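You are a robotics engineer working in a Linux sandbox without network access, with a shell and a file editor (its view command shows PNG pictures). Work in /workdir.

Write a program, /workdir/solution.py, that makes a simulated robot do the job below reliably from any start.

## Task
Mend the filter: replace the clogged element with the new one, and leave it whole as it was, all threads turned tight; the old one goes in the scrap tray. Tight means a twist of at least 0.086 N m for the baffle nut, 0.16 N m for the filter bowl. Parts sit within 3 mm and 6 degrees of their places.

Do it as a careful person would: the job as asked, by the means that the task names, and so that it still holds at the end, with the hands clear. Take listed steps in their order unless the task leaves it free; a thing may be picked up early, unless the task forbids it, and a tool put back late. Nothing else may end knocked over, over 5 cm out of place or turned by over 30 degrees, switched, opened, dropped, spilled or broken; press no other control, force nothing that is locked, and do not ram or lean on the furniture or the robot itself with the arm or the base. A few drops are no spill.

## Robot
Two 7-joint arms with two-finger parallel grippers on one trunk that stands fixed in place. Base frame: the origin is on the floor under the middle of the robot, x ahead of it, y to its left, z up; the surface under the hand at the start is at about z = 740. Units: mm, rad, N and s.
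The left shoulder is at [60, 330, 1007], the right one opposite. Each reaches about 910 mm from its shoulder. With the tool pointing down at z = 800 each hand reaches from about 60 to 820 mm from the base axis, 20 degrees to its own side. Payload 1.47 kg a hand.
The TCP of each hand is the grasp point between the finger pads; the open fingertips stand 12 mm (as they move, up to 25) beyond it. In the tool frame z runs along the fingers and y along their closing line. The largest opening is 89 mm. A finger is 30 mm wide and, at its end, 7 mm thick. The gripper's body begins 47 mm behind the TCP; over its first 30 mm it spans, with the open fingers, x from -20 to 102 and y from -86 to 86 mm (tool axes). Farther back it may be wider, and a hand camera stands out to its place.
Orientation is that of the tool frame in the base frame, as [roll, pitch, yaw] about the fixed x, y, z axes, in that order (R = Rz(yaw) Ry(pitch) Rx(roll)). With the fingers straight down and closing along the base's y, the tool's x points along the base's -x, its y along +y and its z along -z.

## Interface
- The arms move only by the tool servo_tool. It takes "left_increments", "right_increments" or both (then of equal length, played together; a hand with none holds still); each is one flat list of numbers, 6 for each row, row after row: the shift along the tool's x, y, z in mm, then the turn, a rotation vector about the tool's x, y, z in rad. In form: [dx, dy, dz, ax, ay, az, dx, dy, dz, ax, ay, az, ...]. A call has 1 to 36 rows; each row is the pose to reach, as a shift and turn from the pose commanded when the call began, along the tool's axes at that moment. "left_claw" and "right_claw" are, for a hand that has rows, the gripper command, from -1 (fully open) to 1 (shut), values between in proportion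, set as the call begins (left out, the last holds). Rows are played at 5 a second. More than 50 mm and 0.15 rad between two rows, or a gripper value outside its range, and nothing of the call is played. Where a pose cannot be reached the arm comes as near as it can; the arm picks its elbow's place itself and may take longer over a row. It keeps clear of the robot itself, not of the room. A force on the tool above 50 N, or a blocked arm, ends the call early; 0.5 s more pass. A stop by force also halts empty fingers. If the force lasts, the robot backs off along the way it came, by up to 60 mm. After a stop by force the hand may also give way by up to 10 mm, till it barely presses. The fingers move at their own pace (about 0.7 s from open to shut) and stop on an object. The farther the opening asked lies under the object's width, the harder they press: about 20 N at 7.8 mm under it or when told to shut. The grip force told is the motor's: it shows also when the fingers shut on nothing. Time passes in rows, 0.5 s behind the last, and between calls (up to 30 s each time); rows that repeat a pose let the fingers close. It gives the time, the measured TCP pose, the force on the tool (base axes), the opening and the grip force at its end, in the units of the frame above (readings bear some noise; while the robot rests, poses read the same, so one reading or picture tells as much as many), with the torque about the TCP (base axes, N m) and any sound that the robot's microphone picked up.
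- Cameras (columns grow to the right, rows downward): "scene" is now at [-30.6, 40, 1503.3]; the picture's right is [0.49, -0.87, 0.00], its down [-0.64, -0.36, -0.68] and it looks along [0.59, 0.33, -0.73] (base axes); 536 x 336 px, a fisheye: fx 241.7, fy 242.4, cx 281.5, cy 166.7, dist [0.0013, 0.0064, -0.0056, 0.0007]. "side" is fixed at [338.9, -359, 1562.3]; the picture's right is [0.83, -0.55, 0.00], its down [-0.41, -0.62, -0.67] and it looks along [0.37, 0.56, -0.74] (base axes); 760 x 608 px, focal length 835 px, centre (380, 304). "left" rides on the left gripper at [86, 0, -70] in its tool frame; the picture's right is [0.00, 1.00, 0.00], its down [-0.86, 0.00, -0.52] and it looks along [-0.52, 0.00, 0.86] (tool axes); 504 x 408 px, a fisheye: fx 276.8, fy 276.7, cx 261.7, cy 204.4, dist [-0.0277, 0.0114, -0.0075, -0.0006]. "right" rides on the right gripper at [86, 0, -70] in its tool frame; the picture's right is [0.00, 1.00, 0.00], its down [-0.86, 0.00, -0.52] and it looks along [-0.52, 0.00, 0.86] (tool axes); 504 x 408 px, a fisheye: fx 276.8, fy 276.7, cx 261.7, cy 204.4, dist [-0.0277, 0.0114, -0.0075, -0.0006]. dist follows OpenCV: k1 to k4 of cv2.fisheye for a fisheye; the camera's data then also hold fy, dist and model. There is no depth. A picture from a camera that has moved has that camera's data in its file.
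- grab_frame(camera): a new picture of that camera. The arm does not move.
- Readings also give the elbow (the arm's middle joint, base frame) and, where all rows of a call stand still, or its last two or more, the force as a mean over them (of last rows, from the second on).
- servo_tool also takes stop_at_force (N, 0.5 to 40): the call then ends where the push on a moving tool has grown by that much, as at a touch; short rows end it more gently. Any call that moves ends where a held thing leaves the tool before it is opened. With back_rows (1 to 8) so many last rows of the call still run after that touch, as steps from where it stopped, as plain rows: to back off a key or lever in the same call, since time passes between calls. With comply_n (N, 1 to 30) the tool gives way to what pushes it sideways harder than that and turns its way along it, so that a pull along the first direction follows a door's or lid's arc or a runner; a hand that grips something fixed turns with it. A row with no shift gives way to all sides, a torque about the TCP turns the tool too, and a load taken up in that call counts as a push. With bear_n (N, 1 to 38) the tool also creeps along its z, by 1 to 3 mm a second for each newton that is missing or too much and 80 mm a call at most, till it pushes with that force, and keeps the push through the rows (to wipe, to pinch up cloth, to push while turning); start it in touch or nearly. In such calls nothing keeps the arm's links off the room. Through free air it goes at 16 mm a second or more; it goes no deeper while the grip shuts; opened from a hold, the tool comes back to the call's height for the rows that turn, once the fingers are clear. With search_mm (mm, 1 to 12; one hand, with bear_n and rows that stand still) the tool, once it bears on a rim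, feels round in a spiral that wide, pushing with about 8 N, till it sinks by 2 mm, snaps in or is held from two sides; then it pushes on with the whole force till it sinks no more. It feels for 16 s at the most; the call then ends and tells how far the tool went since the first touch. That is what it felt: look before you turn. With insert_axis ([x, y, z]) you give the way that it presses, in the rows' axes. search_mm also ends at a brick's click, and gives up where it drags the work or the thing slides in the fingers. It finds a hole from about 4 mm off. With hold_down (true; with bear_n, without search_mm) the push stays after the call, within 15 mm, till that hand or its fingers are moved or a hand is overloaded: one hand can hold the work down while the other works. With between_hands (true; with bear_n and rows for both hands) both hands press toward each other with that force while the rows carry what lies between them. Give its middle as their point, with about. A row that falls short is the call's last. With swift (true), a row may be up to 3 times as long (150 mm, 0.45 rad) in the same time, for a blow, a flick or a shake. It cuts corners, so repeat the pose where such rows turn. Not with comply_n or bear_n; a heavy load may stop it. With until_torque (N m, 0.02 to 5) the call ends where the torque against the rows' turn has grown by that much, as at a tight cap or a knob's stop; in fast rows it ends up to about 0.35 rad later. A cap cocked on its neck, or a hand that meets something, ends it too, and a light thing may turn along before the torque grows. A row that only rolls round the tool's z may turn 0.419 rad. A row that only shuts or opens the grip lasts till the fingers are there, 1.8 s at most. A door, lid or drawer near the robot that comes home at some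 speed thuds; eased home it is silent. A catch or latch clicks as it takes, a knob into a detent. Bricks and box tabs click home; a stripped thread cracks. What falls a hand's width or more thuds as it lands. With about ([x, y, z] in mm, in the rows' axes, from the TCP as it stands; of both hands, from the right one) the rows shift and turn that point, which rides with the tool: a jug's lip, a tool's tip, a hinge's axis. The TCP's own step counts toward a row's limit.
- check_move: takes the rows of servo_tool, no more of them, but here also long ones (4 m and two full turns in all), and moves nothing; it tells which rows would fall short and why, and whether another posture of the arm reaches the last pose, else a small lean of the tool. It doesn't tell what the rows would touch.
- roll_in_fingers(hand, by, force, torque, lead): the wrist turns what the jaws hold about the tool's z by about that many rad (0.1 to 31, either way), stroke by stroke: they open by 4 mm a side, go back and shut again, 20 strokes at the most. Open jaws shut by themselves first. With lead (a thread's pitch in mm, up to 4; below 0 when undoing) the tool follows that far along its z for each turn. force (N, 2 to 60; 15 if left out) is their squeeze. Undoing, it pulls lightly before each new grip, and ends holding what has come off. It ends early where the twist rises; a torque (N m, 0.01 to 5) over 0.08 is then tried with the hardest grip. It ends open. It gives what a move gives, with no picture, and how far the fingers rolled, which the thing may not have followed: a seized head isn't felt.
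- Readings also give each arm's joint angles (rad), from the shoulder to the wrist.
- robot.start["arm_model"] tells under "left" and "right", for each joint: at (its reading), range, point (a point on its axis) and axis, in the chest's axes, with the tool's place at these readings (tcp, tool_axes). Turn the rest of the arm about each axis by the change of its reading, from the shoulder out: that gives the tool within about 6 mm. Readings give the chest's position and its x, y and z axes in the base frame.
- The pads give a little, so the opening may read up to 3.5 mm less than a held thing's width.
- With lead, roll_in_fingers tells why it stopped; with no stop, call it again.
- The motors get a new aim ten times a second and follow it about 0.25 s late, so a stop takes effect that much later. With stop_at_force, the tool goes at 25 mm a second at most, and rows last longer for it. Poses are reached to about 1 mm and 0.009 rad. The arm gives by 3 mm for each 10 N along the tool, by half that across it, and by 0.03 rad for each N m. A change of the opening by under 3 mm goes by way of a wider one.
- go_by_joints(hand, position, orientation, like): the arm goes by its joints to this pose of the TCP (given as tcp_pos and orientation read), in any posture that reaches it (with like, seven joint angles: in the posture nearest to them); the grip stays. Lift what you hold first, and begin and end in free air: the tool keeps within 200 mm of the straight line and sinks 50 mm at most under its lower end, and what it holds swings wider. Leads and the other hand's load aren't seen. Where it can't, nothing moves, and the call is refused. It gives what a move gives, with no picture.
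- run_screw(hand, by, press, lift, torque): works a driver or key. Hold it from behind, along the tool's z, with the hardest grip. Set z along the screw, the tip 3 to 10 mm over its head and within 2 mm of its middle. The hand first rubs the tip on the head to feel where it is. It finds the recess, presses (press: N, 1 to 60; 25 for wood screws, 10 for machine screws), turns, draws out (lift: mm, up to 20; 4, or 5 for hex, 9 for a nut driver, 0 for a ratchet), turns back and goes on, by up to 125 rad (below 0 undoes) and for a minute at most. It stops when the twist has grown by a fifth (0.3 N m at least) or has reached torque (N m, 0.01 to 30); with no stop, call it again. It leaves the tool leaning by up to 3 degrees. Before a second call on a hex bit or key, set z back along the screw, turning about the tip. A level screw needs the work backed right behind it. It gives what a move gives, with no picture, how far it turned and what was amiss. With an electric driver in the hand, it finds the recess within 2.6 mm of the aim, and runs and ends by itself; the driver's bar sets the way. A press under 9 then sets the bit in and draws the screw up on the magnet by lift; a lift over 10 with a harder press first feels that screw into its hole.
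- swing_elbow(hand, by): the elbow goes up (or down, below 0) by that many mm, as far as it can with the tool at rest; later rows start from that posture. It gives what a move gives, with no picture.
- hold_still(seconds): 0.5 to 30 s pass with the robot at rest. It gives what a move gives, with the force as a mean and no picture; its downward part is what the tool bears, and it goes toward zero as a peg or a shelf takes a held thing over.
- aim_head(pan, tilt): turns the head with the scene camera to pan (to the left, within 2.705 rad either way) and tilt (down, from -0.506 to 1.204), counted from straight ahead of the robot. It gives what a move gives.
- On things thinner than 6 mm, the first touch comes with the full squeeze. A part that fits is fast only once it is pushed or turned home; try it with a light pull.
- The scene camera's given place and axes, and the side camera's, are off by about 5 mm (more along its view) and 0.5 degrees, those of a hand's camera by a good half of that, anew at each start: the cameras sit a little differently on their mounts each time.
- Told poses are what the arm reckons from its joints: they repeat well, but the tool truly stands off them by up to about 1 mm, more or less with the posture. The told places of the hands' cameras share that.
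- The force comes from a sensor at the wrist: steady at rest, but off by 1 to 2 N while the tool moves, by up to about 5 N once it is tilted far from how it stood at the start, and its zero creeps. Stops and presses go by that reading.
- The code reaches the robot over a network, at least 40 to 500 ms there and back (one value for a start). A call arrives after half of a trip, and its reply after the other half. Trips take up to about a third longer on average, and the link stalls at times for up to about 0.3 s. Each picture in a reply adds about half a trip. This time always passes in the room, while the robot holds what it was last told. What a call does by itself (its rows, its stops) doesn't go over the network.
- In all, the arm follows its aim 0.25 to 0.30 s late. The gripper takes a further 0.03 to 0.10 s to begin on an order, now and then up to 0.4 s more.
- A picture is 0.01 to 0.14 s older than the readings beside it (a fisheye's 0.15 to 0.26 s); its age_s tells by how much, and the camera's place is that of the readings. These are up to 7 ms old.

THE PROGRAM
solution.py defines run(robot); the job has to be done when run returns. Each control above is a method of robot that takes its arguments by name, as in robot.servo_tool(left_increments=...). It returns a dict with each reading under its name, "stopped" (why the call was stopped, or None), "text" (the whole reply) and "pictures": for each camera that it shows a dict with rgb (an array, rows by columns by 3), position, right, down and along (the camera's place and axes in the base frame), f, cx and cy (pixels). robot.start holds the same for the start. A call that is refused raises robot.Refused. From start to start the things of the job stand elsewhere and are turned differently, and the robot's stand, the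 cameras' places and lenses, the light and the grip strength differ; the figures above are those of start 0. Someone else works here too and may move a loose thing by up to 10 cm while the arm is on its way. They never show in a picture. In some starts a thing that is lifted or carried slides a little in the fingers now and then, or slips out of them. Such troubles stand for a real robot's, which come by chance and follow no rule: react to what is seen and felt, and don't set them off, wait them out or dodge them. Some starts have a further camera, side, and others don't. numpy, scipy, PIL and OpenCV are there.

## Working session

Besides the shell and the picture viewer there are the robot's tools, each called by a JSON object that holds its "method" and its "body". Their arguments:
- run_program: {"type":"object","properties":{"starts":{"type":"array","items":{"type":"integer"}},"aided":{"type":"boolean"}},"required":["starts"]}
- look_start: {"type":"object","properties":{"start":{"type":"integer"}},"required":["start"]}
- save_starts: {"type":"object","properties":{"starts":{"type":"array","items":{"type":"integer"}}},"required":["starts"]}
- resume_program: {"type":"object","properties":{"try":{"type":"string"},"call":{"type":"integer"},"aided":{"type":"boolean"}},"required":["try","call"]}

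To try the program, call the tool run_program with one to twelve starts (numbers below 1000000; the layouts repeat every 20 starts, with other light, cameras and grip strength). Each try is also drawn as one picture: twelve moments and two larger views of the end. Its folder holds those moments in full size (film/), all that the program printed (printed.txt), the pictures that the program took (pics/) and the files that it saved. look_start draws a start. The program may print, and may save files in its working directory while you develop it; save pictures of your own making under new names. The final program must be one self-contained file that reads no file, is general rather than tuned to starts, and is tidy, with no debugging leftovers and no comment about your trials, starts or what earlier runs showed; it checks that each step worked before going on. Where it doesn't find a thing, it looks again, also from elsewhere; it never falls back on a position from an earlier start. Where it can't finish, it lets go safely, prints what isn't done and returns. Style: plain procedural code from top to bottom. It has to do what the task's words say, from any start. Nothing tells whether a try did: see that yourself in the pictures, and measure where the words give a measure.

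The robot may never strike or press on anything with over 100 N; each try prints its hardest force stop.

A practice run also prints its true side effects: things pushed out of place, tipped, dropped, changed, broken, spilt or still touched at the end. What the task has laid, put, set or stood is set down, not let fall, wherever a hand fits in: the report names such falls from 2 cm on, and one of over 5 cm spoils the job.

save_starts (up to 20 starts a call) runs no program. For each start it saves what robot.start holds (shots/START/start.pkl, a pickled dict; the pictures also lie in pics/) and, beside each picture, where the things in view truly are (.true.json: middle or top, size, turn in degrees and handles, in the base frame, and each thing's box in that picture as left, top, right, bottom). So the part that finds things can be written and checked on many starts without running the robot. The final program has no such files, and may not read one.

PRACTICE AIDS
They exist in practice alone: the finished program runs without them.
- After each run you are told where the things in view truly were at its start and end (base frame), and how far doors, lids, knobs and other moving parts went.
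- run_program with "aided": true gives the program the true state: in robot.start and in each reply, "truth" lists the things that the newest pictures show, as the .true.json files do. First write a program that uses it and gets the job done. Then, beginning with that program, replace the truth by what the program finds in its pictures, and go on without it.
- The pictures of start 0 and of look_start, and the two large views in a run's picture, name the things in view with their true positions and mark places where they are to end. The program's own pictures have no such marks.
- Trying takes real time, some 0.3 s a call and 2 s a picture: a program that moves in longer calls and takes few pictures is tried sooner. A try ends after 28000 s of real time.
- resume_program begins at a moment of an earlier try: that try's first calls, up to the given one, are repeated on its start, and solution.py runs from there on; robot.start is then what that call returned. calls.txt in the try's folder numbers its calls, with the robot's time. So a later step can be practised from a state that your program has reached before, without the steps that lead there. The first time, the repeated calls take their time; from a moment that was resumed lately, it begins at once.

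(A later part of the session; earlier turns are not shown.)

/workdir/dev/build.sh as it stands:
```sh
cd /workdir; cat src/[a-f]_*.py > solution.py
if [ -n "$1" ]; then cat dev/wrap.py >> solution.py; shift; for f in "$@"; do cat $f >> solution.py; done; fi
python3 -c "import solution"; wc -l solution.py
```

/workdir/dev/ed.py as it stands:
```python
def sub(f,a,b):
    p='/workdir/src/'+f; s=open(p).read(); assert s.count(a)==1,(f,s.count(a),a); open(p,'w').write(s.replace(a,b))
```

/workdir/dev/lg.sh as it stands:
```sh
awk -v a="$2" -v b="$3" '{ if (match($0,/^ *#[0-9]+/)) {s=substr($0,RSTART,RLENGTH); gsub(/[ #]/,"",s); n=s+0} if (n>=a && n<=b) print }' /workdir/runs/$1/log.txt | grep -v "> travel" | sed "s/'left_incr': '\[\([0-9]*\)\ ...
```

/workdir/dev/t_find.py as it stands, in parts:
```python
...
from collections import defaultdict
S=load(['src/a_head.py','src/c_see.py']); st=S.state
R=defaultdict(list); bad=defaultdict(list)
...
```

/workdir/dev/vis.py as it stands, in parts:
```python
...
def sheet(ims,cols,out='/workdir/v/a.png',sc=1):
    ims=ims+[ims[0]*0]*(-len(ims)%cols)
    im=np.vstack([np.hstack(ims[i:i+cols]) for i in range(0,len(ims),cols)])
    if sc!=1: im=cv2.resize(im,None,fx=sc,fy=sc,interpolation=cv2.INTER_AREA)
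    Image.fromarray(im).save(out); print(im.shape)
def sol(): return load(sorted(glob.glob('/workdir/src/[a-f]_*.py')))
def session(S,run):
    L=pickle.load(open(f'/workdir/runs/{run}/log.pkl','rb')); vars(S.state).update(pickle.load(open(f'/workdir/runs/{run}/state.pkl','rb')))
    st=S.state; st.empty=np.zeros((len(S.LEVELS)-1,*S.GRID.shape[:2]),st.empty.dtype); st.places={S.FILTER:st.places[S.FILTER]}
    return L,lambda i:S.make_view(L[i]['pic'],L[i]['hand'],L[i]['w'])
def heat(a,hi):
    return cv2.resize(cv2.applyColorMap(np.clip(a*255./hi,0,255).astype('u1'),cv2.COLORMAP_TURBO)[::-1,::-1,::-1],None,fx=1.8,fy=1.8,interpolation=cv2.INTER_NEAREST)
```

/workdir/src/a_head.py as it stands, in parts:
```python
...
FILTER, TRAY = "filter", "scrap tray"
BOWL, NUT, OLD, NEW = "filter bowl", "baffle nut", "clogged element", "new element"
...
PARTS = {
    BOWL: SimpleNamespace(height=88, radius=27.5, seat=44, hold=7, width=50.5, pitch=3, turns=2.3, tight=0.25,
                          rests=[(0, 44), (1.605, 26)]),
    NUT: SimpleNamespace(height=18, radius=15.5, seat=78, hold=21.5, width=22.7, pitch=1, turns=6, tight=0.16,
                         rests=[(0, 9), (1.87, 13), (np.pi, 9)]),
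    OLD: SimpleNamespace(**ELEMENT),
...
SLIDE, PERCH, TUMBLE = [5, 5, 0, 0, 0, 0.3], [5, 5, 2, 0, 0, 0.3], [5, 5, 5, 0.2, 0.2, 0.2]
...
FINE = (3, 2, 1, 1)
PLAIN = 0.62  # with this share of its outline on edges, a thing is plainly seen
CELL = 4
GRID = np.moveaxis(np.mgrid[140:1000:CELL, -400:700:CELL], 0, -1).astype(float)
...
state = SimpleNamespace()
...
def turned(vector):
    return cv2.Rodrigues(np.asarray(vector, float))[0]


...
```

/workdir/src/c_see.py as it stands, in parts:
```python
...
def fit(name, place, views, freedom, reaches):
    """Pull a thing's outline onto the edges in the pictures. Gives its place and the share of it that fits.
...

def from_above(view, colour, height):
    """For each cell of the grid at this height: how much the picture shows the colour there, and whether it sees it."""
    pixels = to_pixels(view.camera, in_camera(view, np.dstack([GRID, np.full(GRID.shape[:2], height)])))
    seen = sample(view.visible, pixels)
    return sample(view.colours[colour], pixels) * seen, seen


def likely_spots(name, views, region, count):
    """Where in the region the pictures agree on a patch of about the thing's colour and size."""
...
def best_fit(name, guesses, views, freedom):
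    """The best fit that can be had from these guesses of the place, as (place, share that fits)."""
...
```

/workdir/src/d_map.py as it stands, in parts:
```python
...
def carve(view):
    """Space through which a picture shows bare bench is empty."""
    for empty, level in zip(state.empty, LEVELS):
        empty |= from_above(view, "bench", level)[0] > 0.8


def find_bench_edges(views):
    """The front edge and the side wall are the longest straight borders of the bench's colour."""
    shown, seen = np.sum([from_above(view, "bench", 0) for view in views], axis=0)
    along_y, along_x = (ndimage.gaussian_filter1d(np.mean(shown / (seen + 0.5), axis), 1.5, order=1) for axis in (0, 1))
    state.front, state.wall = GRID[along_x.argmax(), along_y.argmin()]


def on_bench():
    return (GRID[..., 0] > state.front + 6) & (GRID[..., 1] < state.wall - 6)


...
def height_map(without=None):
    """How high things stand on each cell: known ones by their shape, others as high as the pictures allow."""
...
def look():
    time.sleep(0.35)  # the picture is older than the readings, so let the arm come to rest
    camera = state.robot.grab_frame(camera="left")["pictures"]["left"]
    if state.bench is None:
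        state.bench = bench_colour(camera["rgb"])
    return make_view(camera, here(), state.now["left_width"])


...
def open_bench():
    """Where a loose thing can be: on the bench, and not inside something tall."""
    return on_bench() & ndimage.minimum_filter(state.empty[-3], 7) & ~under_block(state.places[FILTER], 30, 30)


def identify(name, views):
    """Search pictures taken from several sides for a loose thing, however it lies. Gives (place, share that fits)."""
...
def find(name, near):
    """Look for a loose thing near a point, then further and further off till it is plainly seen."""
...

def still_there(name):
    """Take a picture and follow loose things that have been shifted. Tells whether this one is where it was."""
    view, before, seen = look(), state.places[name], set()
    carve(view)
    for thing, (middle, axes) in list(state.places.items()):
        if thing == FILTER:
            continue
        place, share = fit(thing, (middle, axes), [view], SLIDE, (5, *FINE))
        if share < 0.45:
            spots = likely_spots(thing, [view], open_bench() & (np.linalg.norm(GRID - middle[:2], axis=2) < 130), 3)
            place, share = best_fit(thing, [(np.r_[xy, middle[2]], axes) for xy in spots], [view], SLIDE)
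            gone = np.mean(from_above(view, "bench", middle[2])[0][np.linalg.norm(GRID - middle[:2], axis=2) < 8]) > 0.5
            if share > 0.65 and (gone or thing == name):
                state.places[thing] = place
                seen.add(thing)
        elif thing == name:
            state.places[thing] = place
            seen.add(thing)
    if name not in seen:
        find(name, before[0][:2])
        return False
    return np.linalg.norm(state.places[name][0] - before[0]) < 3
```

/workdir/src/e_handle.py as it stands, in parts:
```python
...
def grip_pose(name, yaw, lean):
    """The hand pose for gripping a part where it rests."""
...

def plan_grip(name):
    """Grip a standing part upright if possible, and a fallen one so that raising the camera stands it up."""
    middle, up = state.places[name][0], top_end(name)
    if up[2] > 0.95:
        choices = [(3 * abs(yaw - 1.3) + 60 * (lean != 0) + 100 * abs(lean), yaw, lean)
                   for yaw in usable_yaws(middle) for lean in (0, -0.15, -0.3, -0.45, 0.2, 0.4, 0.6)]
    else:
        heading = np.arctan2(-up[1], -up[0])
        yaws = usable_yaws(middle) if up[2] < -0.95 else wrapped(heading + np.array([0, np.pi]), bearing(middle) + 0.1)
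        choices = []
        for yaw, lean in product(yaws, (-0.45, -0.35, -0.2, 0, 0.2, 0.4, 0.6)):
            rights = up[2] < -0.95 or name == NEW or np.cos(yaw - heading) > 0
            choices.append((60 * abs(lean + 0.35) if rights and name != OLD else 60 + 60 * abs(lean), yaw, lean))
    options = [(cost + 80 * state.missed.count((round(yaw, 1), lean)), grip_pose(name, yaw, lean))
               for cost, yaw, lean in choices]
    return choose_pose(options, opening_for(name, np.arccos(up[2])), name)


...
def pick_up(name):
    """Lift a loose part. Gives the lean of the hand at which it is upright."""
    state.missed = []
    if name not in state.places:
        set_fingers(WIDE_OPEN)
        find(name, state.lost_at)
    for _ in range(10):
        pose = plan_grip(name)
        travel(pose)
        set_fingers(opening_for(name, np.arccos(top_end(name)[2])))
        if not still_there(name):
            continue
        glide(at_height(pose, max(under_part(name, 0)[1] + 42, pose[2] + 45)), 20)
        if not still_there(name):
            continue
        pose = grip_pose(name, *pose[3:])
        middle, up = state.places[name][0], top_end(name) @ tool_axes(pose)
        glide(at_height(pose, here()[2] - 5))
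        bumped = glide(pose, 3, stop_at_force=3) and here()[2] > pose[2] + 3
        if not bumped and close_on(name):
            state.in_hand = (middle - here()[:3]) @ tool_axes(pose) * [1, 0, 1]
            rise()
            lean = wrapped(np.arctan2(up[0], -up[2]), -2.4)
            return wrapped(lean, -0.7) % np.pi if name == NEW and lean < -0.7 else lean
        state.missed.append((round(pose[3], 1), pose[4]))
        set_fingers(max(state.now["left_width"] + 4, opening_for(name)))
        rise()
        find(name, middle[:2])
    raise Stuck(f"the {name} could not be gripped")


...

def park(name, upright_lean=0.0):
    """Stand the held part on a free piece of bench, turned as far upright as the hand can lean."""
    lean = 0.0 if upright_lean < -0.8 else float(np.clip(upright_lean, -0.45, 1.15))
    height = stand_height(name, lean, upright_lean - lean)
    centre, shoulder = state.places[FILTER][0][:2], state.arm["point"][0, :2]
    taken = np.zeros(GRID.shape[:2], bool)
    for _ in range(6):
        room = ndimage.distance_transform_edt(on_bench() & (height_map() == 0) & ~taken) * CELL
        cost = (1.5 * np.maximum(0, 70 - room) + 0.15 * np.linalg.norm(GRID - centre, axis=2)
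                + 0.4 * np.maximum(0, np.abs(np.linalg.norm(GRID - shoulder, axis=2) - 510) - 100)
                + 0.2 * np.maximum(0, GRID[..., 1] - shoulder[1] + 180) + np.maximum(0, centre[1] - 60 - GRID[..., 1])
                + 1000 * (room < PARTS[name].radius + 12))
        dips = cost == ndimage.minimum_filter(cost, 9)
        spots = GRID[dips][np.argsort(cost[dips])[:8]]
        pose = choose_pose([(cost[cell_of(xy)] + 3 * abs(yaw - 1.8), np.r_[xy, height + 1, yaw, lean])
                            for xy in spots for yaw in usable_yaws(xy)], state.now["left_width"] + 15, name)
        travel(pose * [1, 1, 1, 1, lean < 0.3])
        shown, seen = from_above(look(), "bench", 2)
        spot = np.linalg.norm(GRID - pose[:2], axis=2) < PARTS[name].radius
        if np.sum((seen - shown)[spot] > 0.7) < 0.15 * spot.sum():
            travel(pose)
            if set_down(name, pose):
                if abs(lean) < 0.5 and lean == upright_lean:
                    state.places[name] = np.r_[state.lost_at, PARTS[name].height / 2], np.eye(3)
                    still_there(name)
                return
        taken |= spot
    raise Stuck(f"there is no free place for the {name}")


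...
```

```bash
cd /workdir && python3 - <<'E'
import sys,re; sys.path.insert(0,'dev')
from ed import sub
p='src/d_map.py'; s=open(p).read(); i=s.index('def still_there')
open(p,'w').write(s[:i]+'''def follow_shift(name, view):
    """Search a picture for a thing that has been shifted a little, and note its place. Tells whether it was found."""
    middle, axes = state.places[name]
    spots = likely_spots(name, [view], open_bench() & (distance_from(middle) < 130), 4)
    guesses = [(np.r_[xy, middle[2]], turned([0, 0, yaw]) @ axes) for xy in spots for yaw in (-0.4, 0, 0.4)]
    place, share = best_fit(name, guesses, [view], SLIDE)
    if share > PLAIN:
        state.places[name] = place
    return share > PLAIN


def still_there(name):
    """Take a picture and follow loose things that have been shifted. Tells whether this one is where it was."""
    view, before = look(), state.places[name][0]
    carve(view)
    for other in state.places.keys() - {FILTER, name}:
        middle = state.places[other][0]
        if np.mean(from_above(view, "bench", middle[2])[0][distance_from(middle) < 8]) > 0.5:
            follow_shift(other, view)
    place, share = fit(name, state.places[name], [view], SLIDE, (5, *FINE))
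    if share > PLAIN or not follow_shift(name, view):
        if share < (0.25 if np.linalg.norm(place[0] - before) < 2.5 else 0.45):
            find(name, before[:2])
            return False
        state.places[name] = place
    return np.linalg.norm(state.places[name][0] - before) < 4


''')
sub('c_see.py','''def from_above(''','''def distance_from(point):
    return np.linalg.norm(GRID - point[:2], axis=2)


def from_above(''')
sub('e_handle.py','''        cost = (1.5 * np.maximum(0, 70 - room) + 0.15 * np.linalg.norm(GRID - centre, axis=2)
                + 0.4 * np.maximum(0, np.abs(np.linalg.norm(GRID - shoulder, axis=2) - 510) - 100)
                + 0.2 * np.maximum(0, GRID[..., 1] - shoulder[1] + 180) + np.maximum(0, centre[1] - 60 - GRID[..., 1])
                + 1000 * (room < PARTS[name].radius + 12))
''','''        cost = parking_cost(name, taken)
''')
sub('e_handle.py','''        room = ndimage.distance_transform_edt(on_bench() & (height_map() == 0) & ~taken) * CELL
''','')
sub('e_handle.py','''    centre, shoulder = state.places[FILTER][0][:2], state.arm["point"][0, :2]
''','')
sub('e_handle.py','''def park(''','''def parking_cost(name, taken):
    """For each cell, how badly it suits a part: cramped, close to others, hard to reach, far from the filter."""
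    centre, shoulder = state.places[FILTER][0], state.arm["point"][0]
    room = ndimage.distance_transform_edt(on_bench() & (height_map() == 0) & ~taken) * CELL
    cost = 1.5 * np.maximum(0, 70 - room) + 1000 * (room < PARTS[name].radius + 12)
    for other in PARTS.keys() & state.places.keys() - {OLD}:
        cost += np.maximum(0, (150 if BOWL in (name, other) else 100) - distance_from(state.places[other][0]))
    return (cost + 0.15 * distance_from(centre) + 0.4 * np.maximum(0, np.abs(distance_from(shoulder) - 510) - 100)
            + 0.2 * np.maximum(0, GRID[..., 1] - shoulder[1] + 180) + np.maximum(0, centre[1] - 60 - GRID[..., 1]))


def park(''')
sub('e_handle.py','np.linalg.norm(GRID - pose[:2], axis=2) <','distance_from(pose) <')
sub('e_handle.py','''        pose = plan_grip(name)
''','''        pose = plan_grip(name, tried)
        tried.append(pose)
''')
sub('e_handle.py','''    state.missed = []
''','''    tried = []
''')
sub('e_handle.py','''        state.missed.append((round(pose[3], 1), pose[4]))
''','''        tried.append(pose)
''')
sub('e_handle.py','def plan_grip(name):','def plan_grip(name, tried):')
sub('e_handle.py','''    options = [(cost + 80 * state.missed.count((round(yaw, 1), lean)), grip_pose(name, yaw, lean))
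               for cost, yaw, lean in choices]
''','''    options = [(cost, grip_pose(name, yaw, lean)) for cost, yaw, lean in choices]
    options = [(cost + 40 * sum(np.all(np.abs(pose - old) < [5, 5, 5, 0.5, 0.1]) for old in tried), pose)
               for cost, pose in options]
''')
E
cat > dev/t_park.py <<'E'
import sys; sys.path.insert(0,'dev')
from vis import *
S=sol(); ims=[]
for run in sys.argv[1:]:
    run=run.split('/')[-1]
    L,V=session(S,run); vs=[V(i) for i in range(8)]; S.find_bench_edges(vs)
    for v in vs: S.carve(v)
    st=S.state
    for n in(S.TRAY,S.NEW): st.places[n]=S.identify(n,vs[:4])[0]
    for n in(S.BOWL,S.NUT):
        c=S.parking_cost(n,np.zeros(S.GRID.shape[:2],bool)); st.places[n]=np.r_[S.GRID[np.unravel_index(c.argmin(),c.shape)],S.PARTS[n].height/2],np.eye(3)
    print(run,[(st.places[n][0][:2]-st.places[S.FILTER][0][:2]).round().tolist()+S.plan_grip(n,[])[3:].round(2).tolist() for n in(S.NEW,S.BOWL,S.NUT)])
    ims.append(heat(S.height_map()+30*~S.on_bench(),100)[60:,:400])
sheet(ims,4)
E
python3 dev/t_park.py runs/01[012]_*
```

```text
010_start0 [[9.0, 94.0, 2.33, 0.0], [-116.0, -1.0, 1.24, 0.0], [112.0, 31.0, 1.29, 0.0]]
011_start11 [[89.0, 3.0, 2.76, 0.2], [-112.0, -2.0, 1.23, 0.0], [-176.0, 134.0, 1.25, 0.0]]
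011_start13 [[37.0, 324.0, 1.38, 0.0], [112.0, 0.0, 1.37, 0.0], [-116.0, -20.0, 1.25, 0.0]]
011_start14 [[136.0, 108.0, 0.97, -0.15], [-165.0, 81.0, 1.29, 0.0], [47.0, 153.0, 1.39, 0.0]]
011_start16 [[-60.0, -23.0, 0.03, 0.0], [112.0, 6.0, 0.06, 0.0], [-152.0, -62.0, 1.39, 0.0]]
011_start2 [[91.0, 8.0, 0.98, 0.0], [-112.0, 2.0, 1.37, 0.0], [-176.0, 138.0, 1.33, 0.0]]
012_start21 [[-83.0, 64.0, 1.7, 0.0], [-164.0, -61.0, 1.21, 0.0], [112.0, 19.0, 1.21, 0.0]]
012_start22 [[91.0, 8.0, 2.58, 0.0], [-116.0, -2.0, 1.36, 0.0], [-176.0, 138.0, 1.33, 0.0]]
012_start23 [[-102.0, -26.0, 1.14, 0.0], [100.0, 79.0, 0.08, -0.15], [-156.0, 59.0, 1.4, 0.0]]
012_start32 [[-73.0, 277.0, 1.37, 0.0], [-112.0, 1.0, 1.24, 0.0], [-176.0, 137.0, 1.26, 0.0]]
012_start35 [[-92.0, 261.0, 1.57, 0.0], [116.0, 1.0, 1.26, 0.0], [-112.0, -59.0, 1.28, 0.0]]
012_start37 [[-95.0, 27.0, 3.69, 0.0], [-164.0, -62.0, 1.28, 0.0], [-172.0, 90.0, 1.55, 0.0]]
(981, 1600, 3)
```

View /workdir/v/a.png

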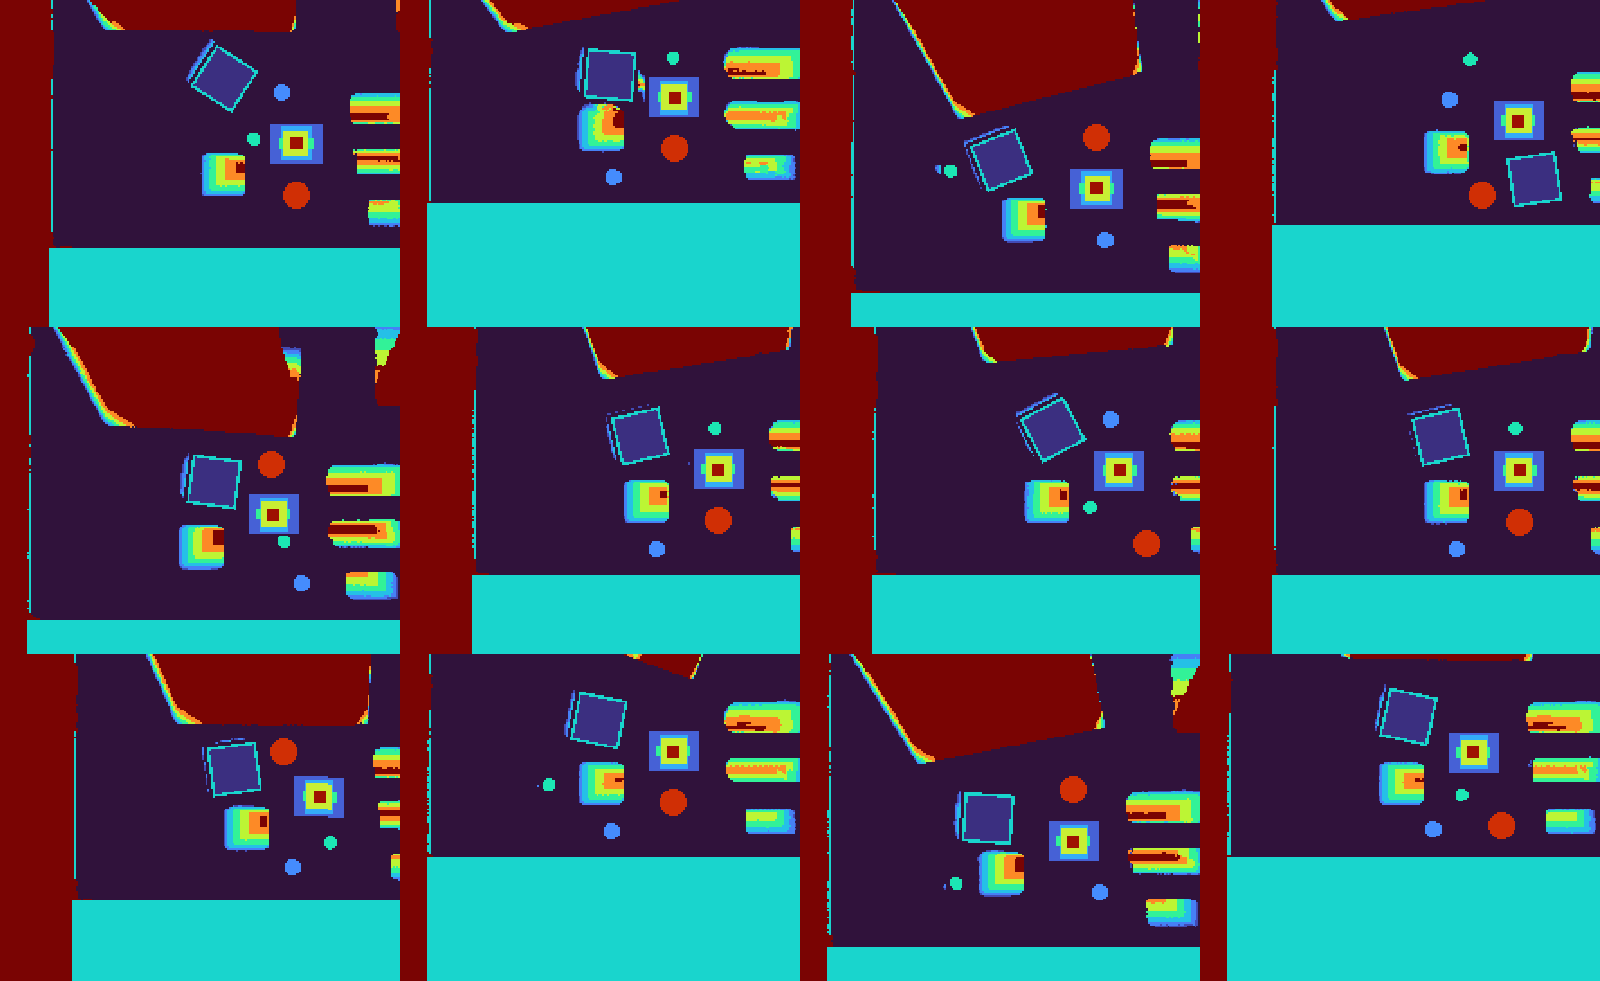

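```bash
cd /workdir && python3 - <<'E'
import sys,re; sys.path.insert(0,'dev')
from ed import sub
sub('e_handle.py','''    room = ndimage.distance_transform_edt(on_bench() & (height_map() == 0) & ~taken) * CELL
    cost = 1.5 * np.maximum(0, 70 - room) + 1000 * (room < PARTS[name].radius + 12)
''','''    heights = height_map()
    room = ndimage.distance_transform_edt(on_bench() & (heights == 0) & ~taken) * CELL
    headroom = ndimage.distance_transform_edt(heights < 200) * CELL
    cost = 1.5 * np.maximum(0, 70 - room) + 1000 * (room < PARTS[name].radius + 12) + np.maximum(0, 130 - headroom)
''')
E
python3 dev/t_park.py runs/01[012]_* | cut -c1-140; sh dev/build.sh dev
```

```text
010_start0 [[9.0, 94.0, 2.33, 0.0], [-116.0, -1.0, 1.24, 0.0], [112.0, 31.0, 1.29, 0.0]]
011_start11 [[89.0, 3.0, 2.76, 0.2], [-112.0, -2.0, 1.23, 0.0], [-176.0, 134.0, 1.25, 0.0]]
011_start13 [[37.0, 324.0, 1.38, 0.0], [-116.0, -20.0, 1.25, 0.0], [112.0, -52.0, 1.7, 0.0]]
011_start14 [[136.0, 108.0, 0.97, -0.15], [-165.0, 81.0, 1.29, 0.0], [47.0, 153.0, 1.39, 0.0]]
011_start16 [[-60.0, -23.0, 0.03, 0.0], [108.0, -58.0, 0.36, 0.0], [-152.0, -62.0, 1.39, 0.0]]
011_start2 [[91.0, 8.0, 0.98, 0.0], [-112.0, 2.0, 1.37, 0.0], [-176.0, 138.0, 1.33, 0.0]]
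012_start21 [[-83.0, 64.0, 1.7, 0.0], [-164.0, -61.0, 1.21, 0.0], [112.0, 19.0, 1.21, 0.0]]
012_start22 [[91.0, 8.0, 2.58, 0.0], [-116.0, -2.0, 1.36, 0.0], [-176.0, 138.0, 1.33, 0.0]]
012_start23 [[-102.0, -26.0, 1.14, 0.0], [-172.0, 103.0, 1.25, 0.0], [4.0, 95.0, 4.84, 0.0]]
012_start32 [[-73.0, 277.0, 1.37, 0.0], [-112.0, 1.0, 1.24, 0.0], [-176.0, 137.0, 1.26, 0.0]]
012_start35 [[-92.0, 261.0, 1.57, 0.0], [116.0, -43.0, 1.59, 0.0], [-112.0, -59.0, 1.28, 0.0]]
012_start37 [[-95.0, 27.0, 3.69, 0.0], [-164.0, -62.0, 1.28, 0.0], [-172.0, 90.0, 1.55, 0.0]]
(981, 1600, 3)
1155 solution.py
```

{"method": "run_program", "body": {"starts": [21,12,8,24,38,39], "aided": true}}

```text
start 21: the program ran to its end; ended at 691 s after 304 calls; force stops 0; side effects: none; picture: runs/013_start21/film.png
truly, at the start (base frame, mm): new element middle [465.0, 55.0, 757.0], turned 52.0 degrees; baffle nut middle [548.0, -10.0, 827.0], turned -90.0 degrees; filter bowl middle [548.0, -10.0, 828.0], turned -90.0 degrees; clogged element middle [548.0, -10.0, 801.0], turned -90.0 degrees; scrap tray top [639.0, 139.0, 744.0], turned -62.0 degrees; ejector plate middle [393.0, -223.0, 772.0], turned -90.0 degrees; core plate middle [508.0, -213.0, 749.0], turned -90.0 degrees; cavity plate middle [623.0, -213.0, 751.0], turned -90.0 degrees; spares tray middle [478.0, 150.0, 746.0], turned -90.0 degrees
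truly, at the end (base frame, mm): new element middle [549.0, -10.0, 801.0], turned -6.0 degrees; baffle nut middle [548.0, -10.0, 827.0], turned 39.0 degrees; filter bowl middle [548.0, -10.0, 828.0], turned 141.0 degrees; clogged element middle [637.0, 137.0, 761.0], turned -39.0 degrees; scrap tray top [639.0, 139.0, 744.0], turned -62.0 degrees; scrap tray middle [639.0, 139.0, 755.0], turned -62.0 degrees; spares tray middle [478.0, 150.0, 746.0], turned -90.0 degrees; core plate middle [508.0, -213.0, 749.0], turned -90.0 degrees; cavity plate middle [623.0, -213.0, 751.0], turned -90.0 degrees; ejector plate middle [393.0, -223.0, 772.0], turned -90.0 degrees; leaflet middle [903.0, 89.0, 873.0], turned -85.0 degrees; spacer block middle [393.0, -623.0, 757.0], turned -90.0 degrees
['The filter is mended.'] calls 304 pics 21 {'out': 441, 'F': 5} -0.19 -0.3 -0.7 0.23 0.13 M0.19 -0.5 M0.27 -0.2

start 12: the program ran to its end; ended at 652 s after 294 calls; force stops 1, the hardest at 55 N; side effects: none; picture: runs/013_start12/film.png
truly, at the start (base frame, mm): new element middle [575.0, 368.0, 757.0], turned -15.0 degrees; baffle nut middle [648.0, 90.0, 827.0], turned -90.0 degrees; filter bowl middle [648.0, 90.0, 828.0], turned -90.0 degrees; clogged element middle [648.0, 90.0, 801.0], turned -90.0 degrees; scrap tray top [718.0, 257.0, 744.0], turned -101.0 degrees; ejector plate middle [493.0, -123.0, 772.0], turned -90.0 degrees; core plate middle [608.0, -113.0, 749.0], turned -90.0 degrees; spares tray middle [578.0, 250.0, 746.0], turned -90.0 degrees; cavity plate middle [723.0, -113.0, 751.0], turned -90.0 degrees
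truly, at the end (base frame, mm): new element middle [649.0, 90.0, 801.0], turned -64.0 degrees; baffle nut middle [648.0, 90.0, 827.0], turned 22.0 degrees; filter bowl middle [648.0, 90.0, 832.0], turned -95.0 degrees; clogged element middle [717.0, 256.0, 761.0], turned -52.0 degrees; scrap tray top [718.0, 257.0, 744.0], turned -101.0 degrees; spares tray middle [578.0, 250.0, 746.0], turned -90.0 degrees; scrap tray middle [718.0, 257.0, 755.0], turned -101.0 degrees; core plate middle [608.0, -113.0, 749.0], turned -90.0 degrees; cavity plate middle [723.0, -113.0, 751.0], turned -90.0 degrees; ejector plate middle [493.0, -123.0, 772.0], turned -90.0 degrees; leaflet middle [967.0, 214.0, 873.0], turned -109.0 degrees; spacer block middle [493.0, -523.0, 757.0], turned -90.0 degrees; spacer block middle [493.0, -593.0, 757.0], turned -90.0 degrees
['Stopped: stopped in row 6 (left hand): the force on the tool passed its limit at 55 N (the readings are from after the stop); the commanded pose is no'] calls 294 pics 21 {'out': 518, 'F': 10} -0.39 -0.0 0.1 0.43 0.63 M0.17 -0.1 FAIL screw_on

start 8: the program ran to its end; ended at 718 s after 377 calls; force stops 0; side effects: none; picture: runs/013_start8/film.png
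truly, at the start (base frame, mm): new element middle [611.0, 74.0, 757.0], turned -69.0 degrees; baffle nut middle [498.0, 40.0, 827.0], turned -90.0 degrees; filter bowl middle [498.0, 40.0, 828.0], turned -90.0 degrees; clogged element middle [498.0, 40.0, 801.0], turned -90.0 degrees; scrap tray top [570.0, 212.0, 744.0], turned -98.0 degrees; ejector plate middle [343.0, -173.0, 772.0], turned -90.0 degrees; core plate middle [458.0, -163.0, 749.0], turned -90.0 degrees; spares tray middle [428.0, 200.0, 746.0], turned -90.0 degrees; cavity plate middle [573.0, -163.0, 751.0], turned -90.0 degrees; scrap tray middle [570.0, 212.0, 755.0], turned -98.0 degrees
truly, at the end (base frame, mm): new element middle [498.0, 40.0, 801.0], turned 44.0 degrees; baffle nut middle [498.0, 40.0, 827.0], turned -80.0 degrees; filter bowl middle [498.0, 40.0, 828.0], turned 121.0 degrees; clogged element middle [570.0, 211.0, 761.0], turned -32.0 degrees; scrap tray top [570.0, 212.0, 744.0], turned -98.0 degrees; spares tray middle [428.0, 200.0, 746.0], turned -90.0 degrees; scrap tray middle [570.0, 212.0, 755.0], turned -98.0 degrees; core plate middle [458.0, -163.0, 749.0], turned -90.0 degrees; cavity plate middle [573.0, -163.0, 751.0], turned -90.0 degrees; leaflet middle [762.0, 218.0, 873.0], turned -93.0 degrees; ejector plate middle [343.0, -173.0, 772.0], turned -90.0 degrees; spacer block middle [343.0, -573.0, 757.0], turned -90.0 degrees; spacer block middle [343.0, -643.0, 757.0], turned -90.0 degrees
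['The filter is mended.'] calls 377 pics 26 {'out': 506, 'F': 14} 0.01 0.2 -0.2 0.63 FAIL set_down 0.33 M0.16 -0.4 M0.25 -0.1

start 24: the program ran to its end; ended at 687 s after 321 calls; force stops 0; side effects: none; picture: runs/013_start24/film.png
truly, at the start (base frame, mm): new element middle [466.0, -22.0, 757.0], turned 116.0 degrees; baffle nut middle [548.0, -10.0, 827.0], turned -90.0 degrees; filter bowl middle [548.0, -10.0, 828.0], turned -90.0 degrees; clogged element middle [548.0, -10.0, 801.0], turned -90.0 degrees; scrap tray top [622.0, 168.0, 744.0], turned -118.0 degrees; ejector plate middle [393.0, -223.0, 772.0], turned -90.0 degrees; spares tray middle [478.0, 150.0, 746.0], turned -90.0 degrees; core plate middle [508.0, -213.0, 749.0], turned -90.0 degrees; scrap tray middle [622.0, 168.0, 755.0], turned -118.0 degrees; leaflet middle [820.0, 193.0, 873.0], turned -87.0 degrees
truly, at the end (base frame, mm): new element middle [548.0, -10.0, 801.0], turned 46.0 degrees; baffle nut middle [548.0, -10.0, 827.0], turned 34.0 degrees; filter bowl middle [548.0, -10.0, 828.0], turned 143.0 degrees; clogged element middle [623.0, 167.0, 761.0], turned -48.0 degrees; scrap tray top [622.0, 168.0, 744.0], turned -118.0 degrees; spares tray middle [478.0, 150.0, 746.0], turned -90.0 degrees; scrap tray middle [622.0, 168.0, 755.0], turned -118.0 degrees; core plate middle [508.0, -213.0, 749.0], turned -90.0 degrees; cavity plate middle [623.0, -213.0, 751.0], turned -90.0 degrees; ejector plate middle [393.0, -223.0, 772.0], turned -90.0 degrees; leaflet middle [820.0, 193.0, 873.0], turned -87.0 degrees; spacer block middle [393.0, -623.0, 757.0], turned -90.0 degrees
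['The filter is mended.'] calls 321 pics 26 {'out': 452, 'F': 9} -0.49 0.2 0.1 0.73 find(new element) moved(new ele) 0.83 M0.17 0.3 M0.27 0.3

start 38: the program ran to its end; ended at 685 s after 297 calls; force stops 0; side effects: none; picture: runs/013_start38/film.png
truly, at the start (base frame, mm): new element middle [433.0, 52.0, 757.0], turned 59.0 degrees; baffle nut middle [548.0, -10.0, 827.0], turned -90.0 degrees; filter bowl middle [548.0, -10.0, 828.0], turned -90.0 degrees; clogged element middle [548.0, -10.0, 801.0], turned -90.0 degrees; scrap tray top [603.0, 207.0, 744.0], turned -78.0 degrees; ejector plate middle [393.0, -223.0, 772.0], turned -90.0 degrees; core plate middle [508.0, -213.0, 749.0], turned -90.0 degrees; cavity plate middle [623.0, -213.0, 751.0], turned -90.0 degrees; spares tray middle [478.0, 150.0, 746.0], turned -90.0 degrees; scrap tray middle [603.0, 207.0, 755.0], turned -78.0 degrees
truly, at the end (base frame, mm): new element middle [549.0, -10.0, 801.0], turned 14.0 degrees; baffle nut middle [548.0, -10.0, 827.0], turned 23.0 degrees; filter bowl middle [548.0, -10.0, 828.0], turned 120.0 degrees; clogged element middle [604.0, 206.0, 761.0], turned -22.0 degrees; scrap tray top [603.0, 207.0, 744.0], turned -78.0 degrees; spares tray middle [478.0, 150.0, 746.0], turned -90.0 degrees; core plate middle [508.0, -213.0, 749.0], turned -90.0 degrees; cavity plate middle [623.0, -213.0, 751.0], turned -90.0 degrees; scrap tray middle [603.0, 207.0, 755.0], turned -78.0 degrees; leaflet middle [840.0, 122.0, 873.0], turned -82.0 degrees; ejector plate middle [393.0, -223.0, 772.0], turned -90.0 degrees; spacer block middle [393.0, -623.0, 757.0], turned -90.0 degrees
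['The filter is mended.'] calls 297 pics 21 {'out': 423, 'F': 6} -1.29 0.0 -0.1 0.53 0.53 M0.20 -0.3 M0.29 -0.1

start 39: the program ran to its end; ended at 600 s after 300 calls; force stops 0; side effects: none; picture: runs/013_start39/film.png
truly, at the start (base frame, mm): new element middle [657.0, 57.0, 757.0], turned 88.0 degrees; baffle nut middle [548.0, 40.0, 827.0], turned -90.0 degrees; filter bowl middle [548.0, 40.0, 828.0], turned -90.0 degrees; clogged element middle [548.0, 40.0, 801.0], turned -90.0 degrees; scrap tray top [620.0, 230.0, 744.0], turned -113.0 degrees; ejector plate middle [393.0, -173.0, 772.0], turned -90.0 degrees; core plate middle [508.0, -163.0, 749.0], turned -90.0 degrees; spares tray middle [478.0, 200.0, 746.0], turned -90.0 degrees
truly, at the end (base frame, mm): new element middle [548.0, 40.0, 801.0], turned 48.0 degrees; baffle nut middle [548.0, 40.0, 827.0], turned 7.0 degrees; filter bowl middle [548.0, 40.0, 828.0], turned 138.0 degrees; clogged element middle [620.0, 228.0, 761.0], turned -62.0 degrees; scrap tray top [620.0, 230.0, 744.0], turned -113.0 degrees; spares tray middle [478.0, 200.0, 746.0], turned -90.0 degrees; scrap tray middle [620.0, 230.0, 755.0], turned -113.0 degrees; core plate middle [508.0, -163.0, 749.0], turned -90.0 degrees; cavity plate middle [623.0, -163.0, 751.0], turned -90.0 degrees; ejector plate middle [393.0, -173.0, 772.0], turned -90.0 degrees; leaflet middle [878.0, 133.0, 873.0], turned -93.0 degrees; spacer block middle [393.0, -573.0, 757.0], turned -90.0 degrees; spacer block middle [393.0, -643.0, 757.0], turned -90.0 degrees
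['The filter is mended.'] calls 300 pics 21 {'out': 453, 'F': 8} -0.49 0.0 -0.3 0.23 0.33 M0.16 -0.3 M0.27 0.2
```

```bash
cd /workdir && sh dev/lg.sh 013_start12 276 294 200; echo; grep -n -B22 -A3 "set_down False" runs/013_start8/log.txt | grep -v "travel\|go_by" | sed 's/  */ /g' | cut -c1-210 | tail -16; grep -n -B9 "> find" runs/013_start24/log.txt | sed 's/  */ /g' | cut -c1-150
```

```text
#276 {18} t 592.0 [536.6 72.3 130.19] y1.20 F [-0.2 0.2 -0.3] M 0.0 w 65.2 q [ 1.   0.4 -1.6] [259 363 190]  
> still_there filter bowl
#277 PIC 20 [(new [649 90 801] 0) (baf [648 90 827] 0) (fil [536 71 784] 0) (clo [717 256 761] 0) (scr [718 257 755] 0)]
< still_there True 
#278 {6} t 594.2 [536.1 71.3 125.59] y1.20 F [-0.3 0.2 0.0] M -0.01 w 65.2 q [ 1.   0.4 -1.6] [259 361 190]  
#279 {150 sf: 3} t 600.1 [536.0 71.3 51.99] y1.20 F [0.0 0.1 0.1] M -0.01 w 65.2 q [ 1.   0.5 -1.7] [255 332 186]  
> close_on filter bowl
#280 {6 claw: 1.0} t 602.1 [535.8 71.3 51.99] y1.20 F [-0.4 0.0 0.2] M -0.01 w 50.5 q [ 1.   0.5 -1.7] [255 332 186]  
< close_on True 
#281 {60} t 605.0 [536.1 71.3 170.99] y1.20 F [-0.1 -0.2 -0.5] M -0.02 w 50.5 q [ 1.1  0.3 -1.6] [263 375 190] IN [0 0 8] 0 
< pick_up 0.0 
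> screw_on filter bowl
#282 {84} t 608.8 [592.2 81.0 170.59] y2.96 F [0.1 -0.1 -0.5] M -0.01 w 50.5 q [ 1.1  0.6 -0.1] [270 319 189] IN [0 1 7] 0 
#283 {84} t 612.6 [647.8 90.5 169.29] y-1.57 F [-0.2 0.0 -0.7] M -0.01 w 50.5 q [1.  0.9 1.6] [261 266 189] IN [-2  0  8] 0 
> feel_down [648.0 90.94 101.9 4.71 0.0] 5
#284 {84 sf: 3} t 616.3 [647.8 90.7 113.29] y-1.57 F [-0.2 0.2 0.0] M 0.0 w 50.5 q [1.  1.  1.5] [262 254 186] IN [-1  0  8] 0 
#285 {90 sf: 2.5} t 619.6 [648.1 90.9 102.59] y-1.57 F [-0.1 0.1 0.2] M -0.01 w 50.5 q [1.  1.  1.5] [261 252 187] IN [-1  0  8] 0 row 12 TOUCH
< feel_down 0.69 
#286 {18 bear_n: 4 search_mm: 4} t 637.1 [648.4 91.2 102.19] y-1.58 F [-6.9 0.9 5.5] M -0.01 w 49.9 q [1.  1.  1.5] [259 260 188] IN [-1  1  8] 0 
X [the left tool went since the first touch: [0.7 0.0 -0.1]]
#287 {60 until_tor: 0.07} t 640.5 [647.7 90.1 100.09] y0.71 F [-7.9 1.1 5.5] M 0.03 w 49.9 q [ 0.6  0.7 -2.2] [219 369 206] IN [0 0 8] 0 
> holds_fast 100.29
#288 {30 sf: 4} t 642.4 [647.7 90.1 100.09] y0.71 F [-4.0 -0.6 -1.6] M 0.01 w 49.9 q [ 0.6  0.7 -2.2] [219 369 205] IN [0 0 8] 0 
< holds_fast False 
< screw_on False 
> park filter bowl
#289 {36} t 644.8 [645.1 87.6 112.99] y0.71 F [0.4 -3.1 -4.6] M -0.05 w 50.5 q [ 0.6  0.7 -2.2] [218 370 202] IN [-4  0 20] 0 row 6 the force on the tool passed its limit at 55 
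Stopped: stopped in row 6 the force on the tool passed its limit at 55 N (the readings are from after the stop); the commanded pose is now the measured one. Not done: install the filter bowl
> withdraw
> feel_down [645.1 87.6 30.0 0.71 0.02] 5
#290 {108 sf: 3} t 646.1 [645.1 87.6 112.89] y0.70 F [0.2 -0.6 -0.4] M -0.02 w 50.5 q [ 0.6  0.7 -2.2] [218 370 203] IN [-4  0 20] 0 row 2 TOUCH
#291 {108 sf: 3} t 647.3 [645.0 87.7 112.69] y0.70 F [1.4 -1.1 -0.5] M -0.03 w 50.5 q [ 0.6  0.7 -2.2] [218 371 205] IN [-4  0 20] 0 row 2 TOUCH
< feel_down 82.69 
#292 {6 claw: -0.45} t 648.6 [643.5 87.6 112.59] y0.70 F [-0.2 0.3 0.1] M -0.01 w 64.7 q [ 0.6  0.7 -2.2] [218 374 209]  
#293 {18} t 650.1 [644.1 88.1 170.29] y0.70 F [-0.4 0.1 0.2] M 0.0 w 64.7 q [ 0.6  0.6 -2.2] [217 382 207]  
#294 {12 claw: -1.0} t 651.9 [643.6 88.1 250.19] y0.70 F [-0.2 0.1 -0.1] M -0.01 w 88.7 q [ 0.6  0.6 -2.1] [215 391 209]  

362- #202 servo {'left_incr': '[162]'} t 363.3 [601.3, 48.4, 289.99] y-2.55 F [-0.5, 0.1, 1.3] M 0.02 w 24.8 q [0.3 1. 1.1] [200, 406, 229] IN [ 1 0 26] 0 
363- #203 servo {'left_incr': '[162]'} t 364.1 [600.3, 48.5, 288.19] y-2.56 F [-0.4, 0.0, 1.3] M 0.02 w 24.8 q [0.3 1. 1. ] [200, 405, 228] IN [ 2 0 26] 0 
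364- #204 PIC 17 [('new', [592, 43, 1004], 0), ('baf', [472, 321, 749], 0), ('fil', [383, 40, 784], 0), ('clo', [570, 211, 761], 0), ('scr', [570, 212, 755], 0)]
366- #205 servo {'left_incr': '[6]'} t 365.5 [599.3, 49.1, 289.89] y-2.56 F [-0.3, 0.0, 1.2] M 0.02 w 24.8 q [0.3 1. 1.1] [200, 404, 229] IN [ 1 1 26] 0 
369- #208 servo {'left_incr': '[84]'} t 370.5 [599.2, 48.7, 289.19] y-2.56 F [-0.3, 0.0, 1.2] M 0.03 w 24.8 q [0.3 1. 1.1] [199, 400, 228] IN [ 2 0 26] 0 
376- #215 servo {'left_incr': '[162]'} t 379.3 [598.2, 48.5, 288.09] y-2.58 F [-0.6, 0.0, 1.0] M 0.03 w 24.8 q [0.2 1. 1.1] [197, 375, 227] IN [ 2 0 26] 0 
377- #216 servo {'left_incr': '[156]'} t 380.2 [597.3, 48.8, 287.29] y-2.59 F [-0.4, -0.2, 1.2] M 0.01 w 24.8 q [0.2 1. 1.1] [197, 375, 227] IN [ 1 1 26] 0 
378- > set_down new element [604.0, -16.0, 42.76, 0.33, -0.45]
379- #217 servo {'left_incr': '[156]'} t 381.0 [596.4, 48.3, 286.29] y-2.60 F [-0.5, 0.0, 1.3] M 0.03 w 24.8 q [0.2 1. 1.1] [198, 372, 226] IN [ 2 0 26] 0 
380- > feel_down [604.0, -16.0, 42.76, 0.33, -0.45] 8
381- #218 servo {'left_incr': '[216]', 'stop_at_f': 3} t 381.8 [595.3, 48.7, 284.19] y-2.62 F [-0.6, -0.1, 1.0] M 0.02 w 24.8 q [0.2 1. 1.1] [197, 374, 225] IN [ 1 -1 26] 0 
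382- #219 servo {'left_incr': '[216]', 'stop_at_f': 2.5} t 382.6 [595.1, 48.5, 282.39] y-2.63 F [-0.6, 0.1, 0.9] M 0.04 w 24.8 q [0.2 1. 1.1] [198, 371, 224] IN [ 1 0 27] 0 
383: < set_down False 
385- #220 servo {'left_incr': '[18]'} t 383.7 [593.8, 49.4, 286.19] y-2.63 F [-0.8, -0.1, 1.1] M 0.03 w 24.8 q [0.2 1. 1.1] [198, 371, 224] IN [ 1 0 26] 0 
320- #177 servo {'left_incr': '[6]', 'left_claw': 0.1} t 346.1 [465.4, -22.2, 170.99] y0.58 F [-0.2, 0.3, 0.1] M 0.01 w 38.7 q [ 0.6 0.3 -1.8] [217, 3
321- > still_there new element
322- #178 PIC 15 [('new', [466, -22, 757], 0), ('baf', [384, -70, 749], 0), ('fil', [372, 97, 784], 0), ('clo', [623, 167, 761], 0), ('scr', [622, 168
323- < still_there True 
324- #179 servo {'left_incr': '[30]'} t 348.7 [464.6, -23.1, 84.69] y0.58 F [0.0, 0.2, 0.0] M 0.0 w 38.7 q [ 0.6 0.4 -1.8] [221, 363, 101] 
325- > still_there new element
326- #180 PIC 16 [('new', [465, 52, 757], 0), ('baf', [384, -70, 749], 0), ('fil', [372, 97, 784], 0), ('clo', [623, 167, 761], 0), ('scr', [622, 168,
327- > best_fit new element [12] [1] [6]
328- < best_fit (([465.1, 51.48, 17.0], '..'), 0.57) 0.0
329: > find new element [465.71, -22.52]
```

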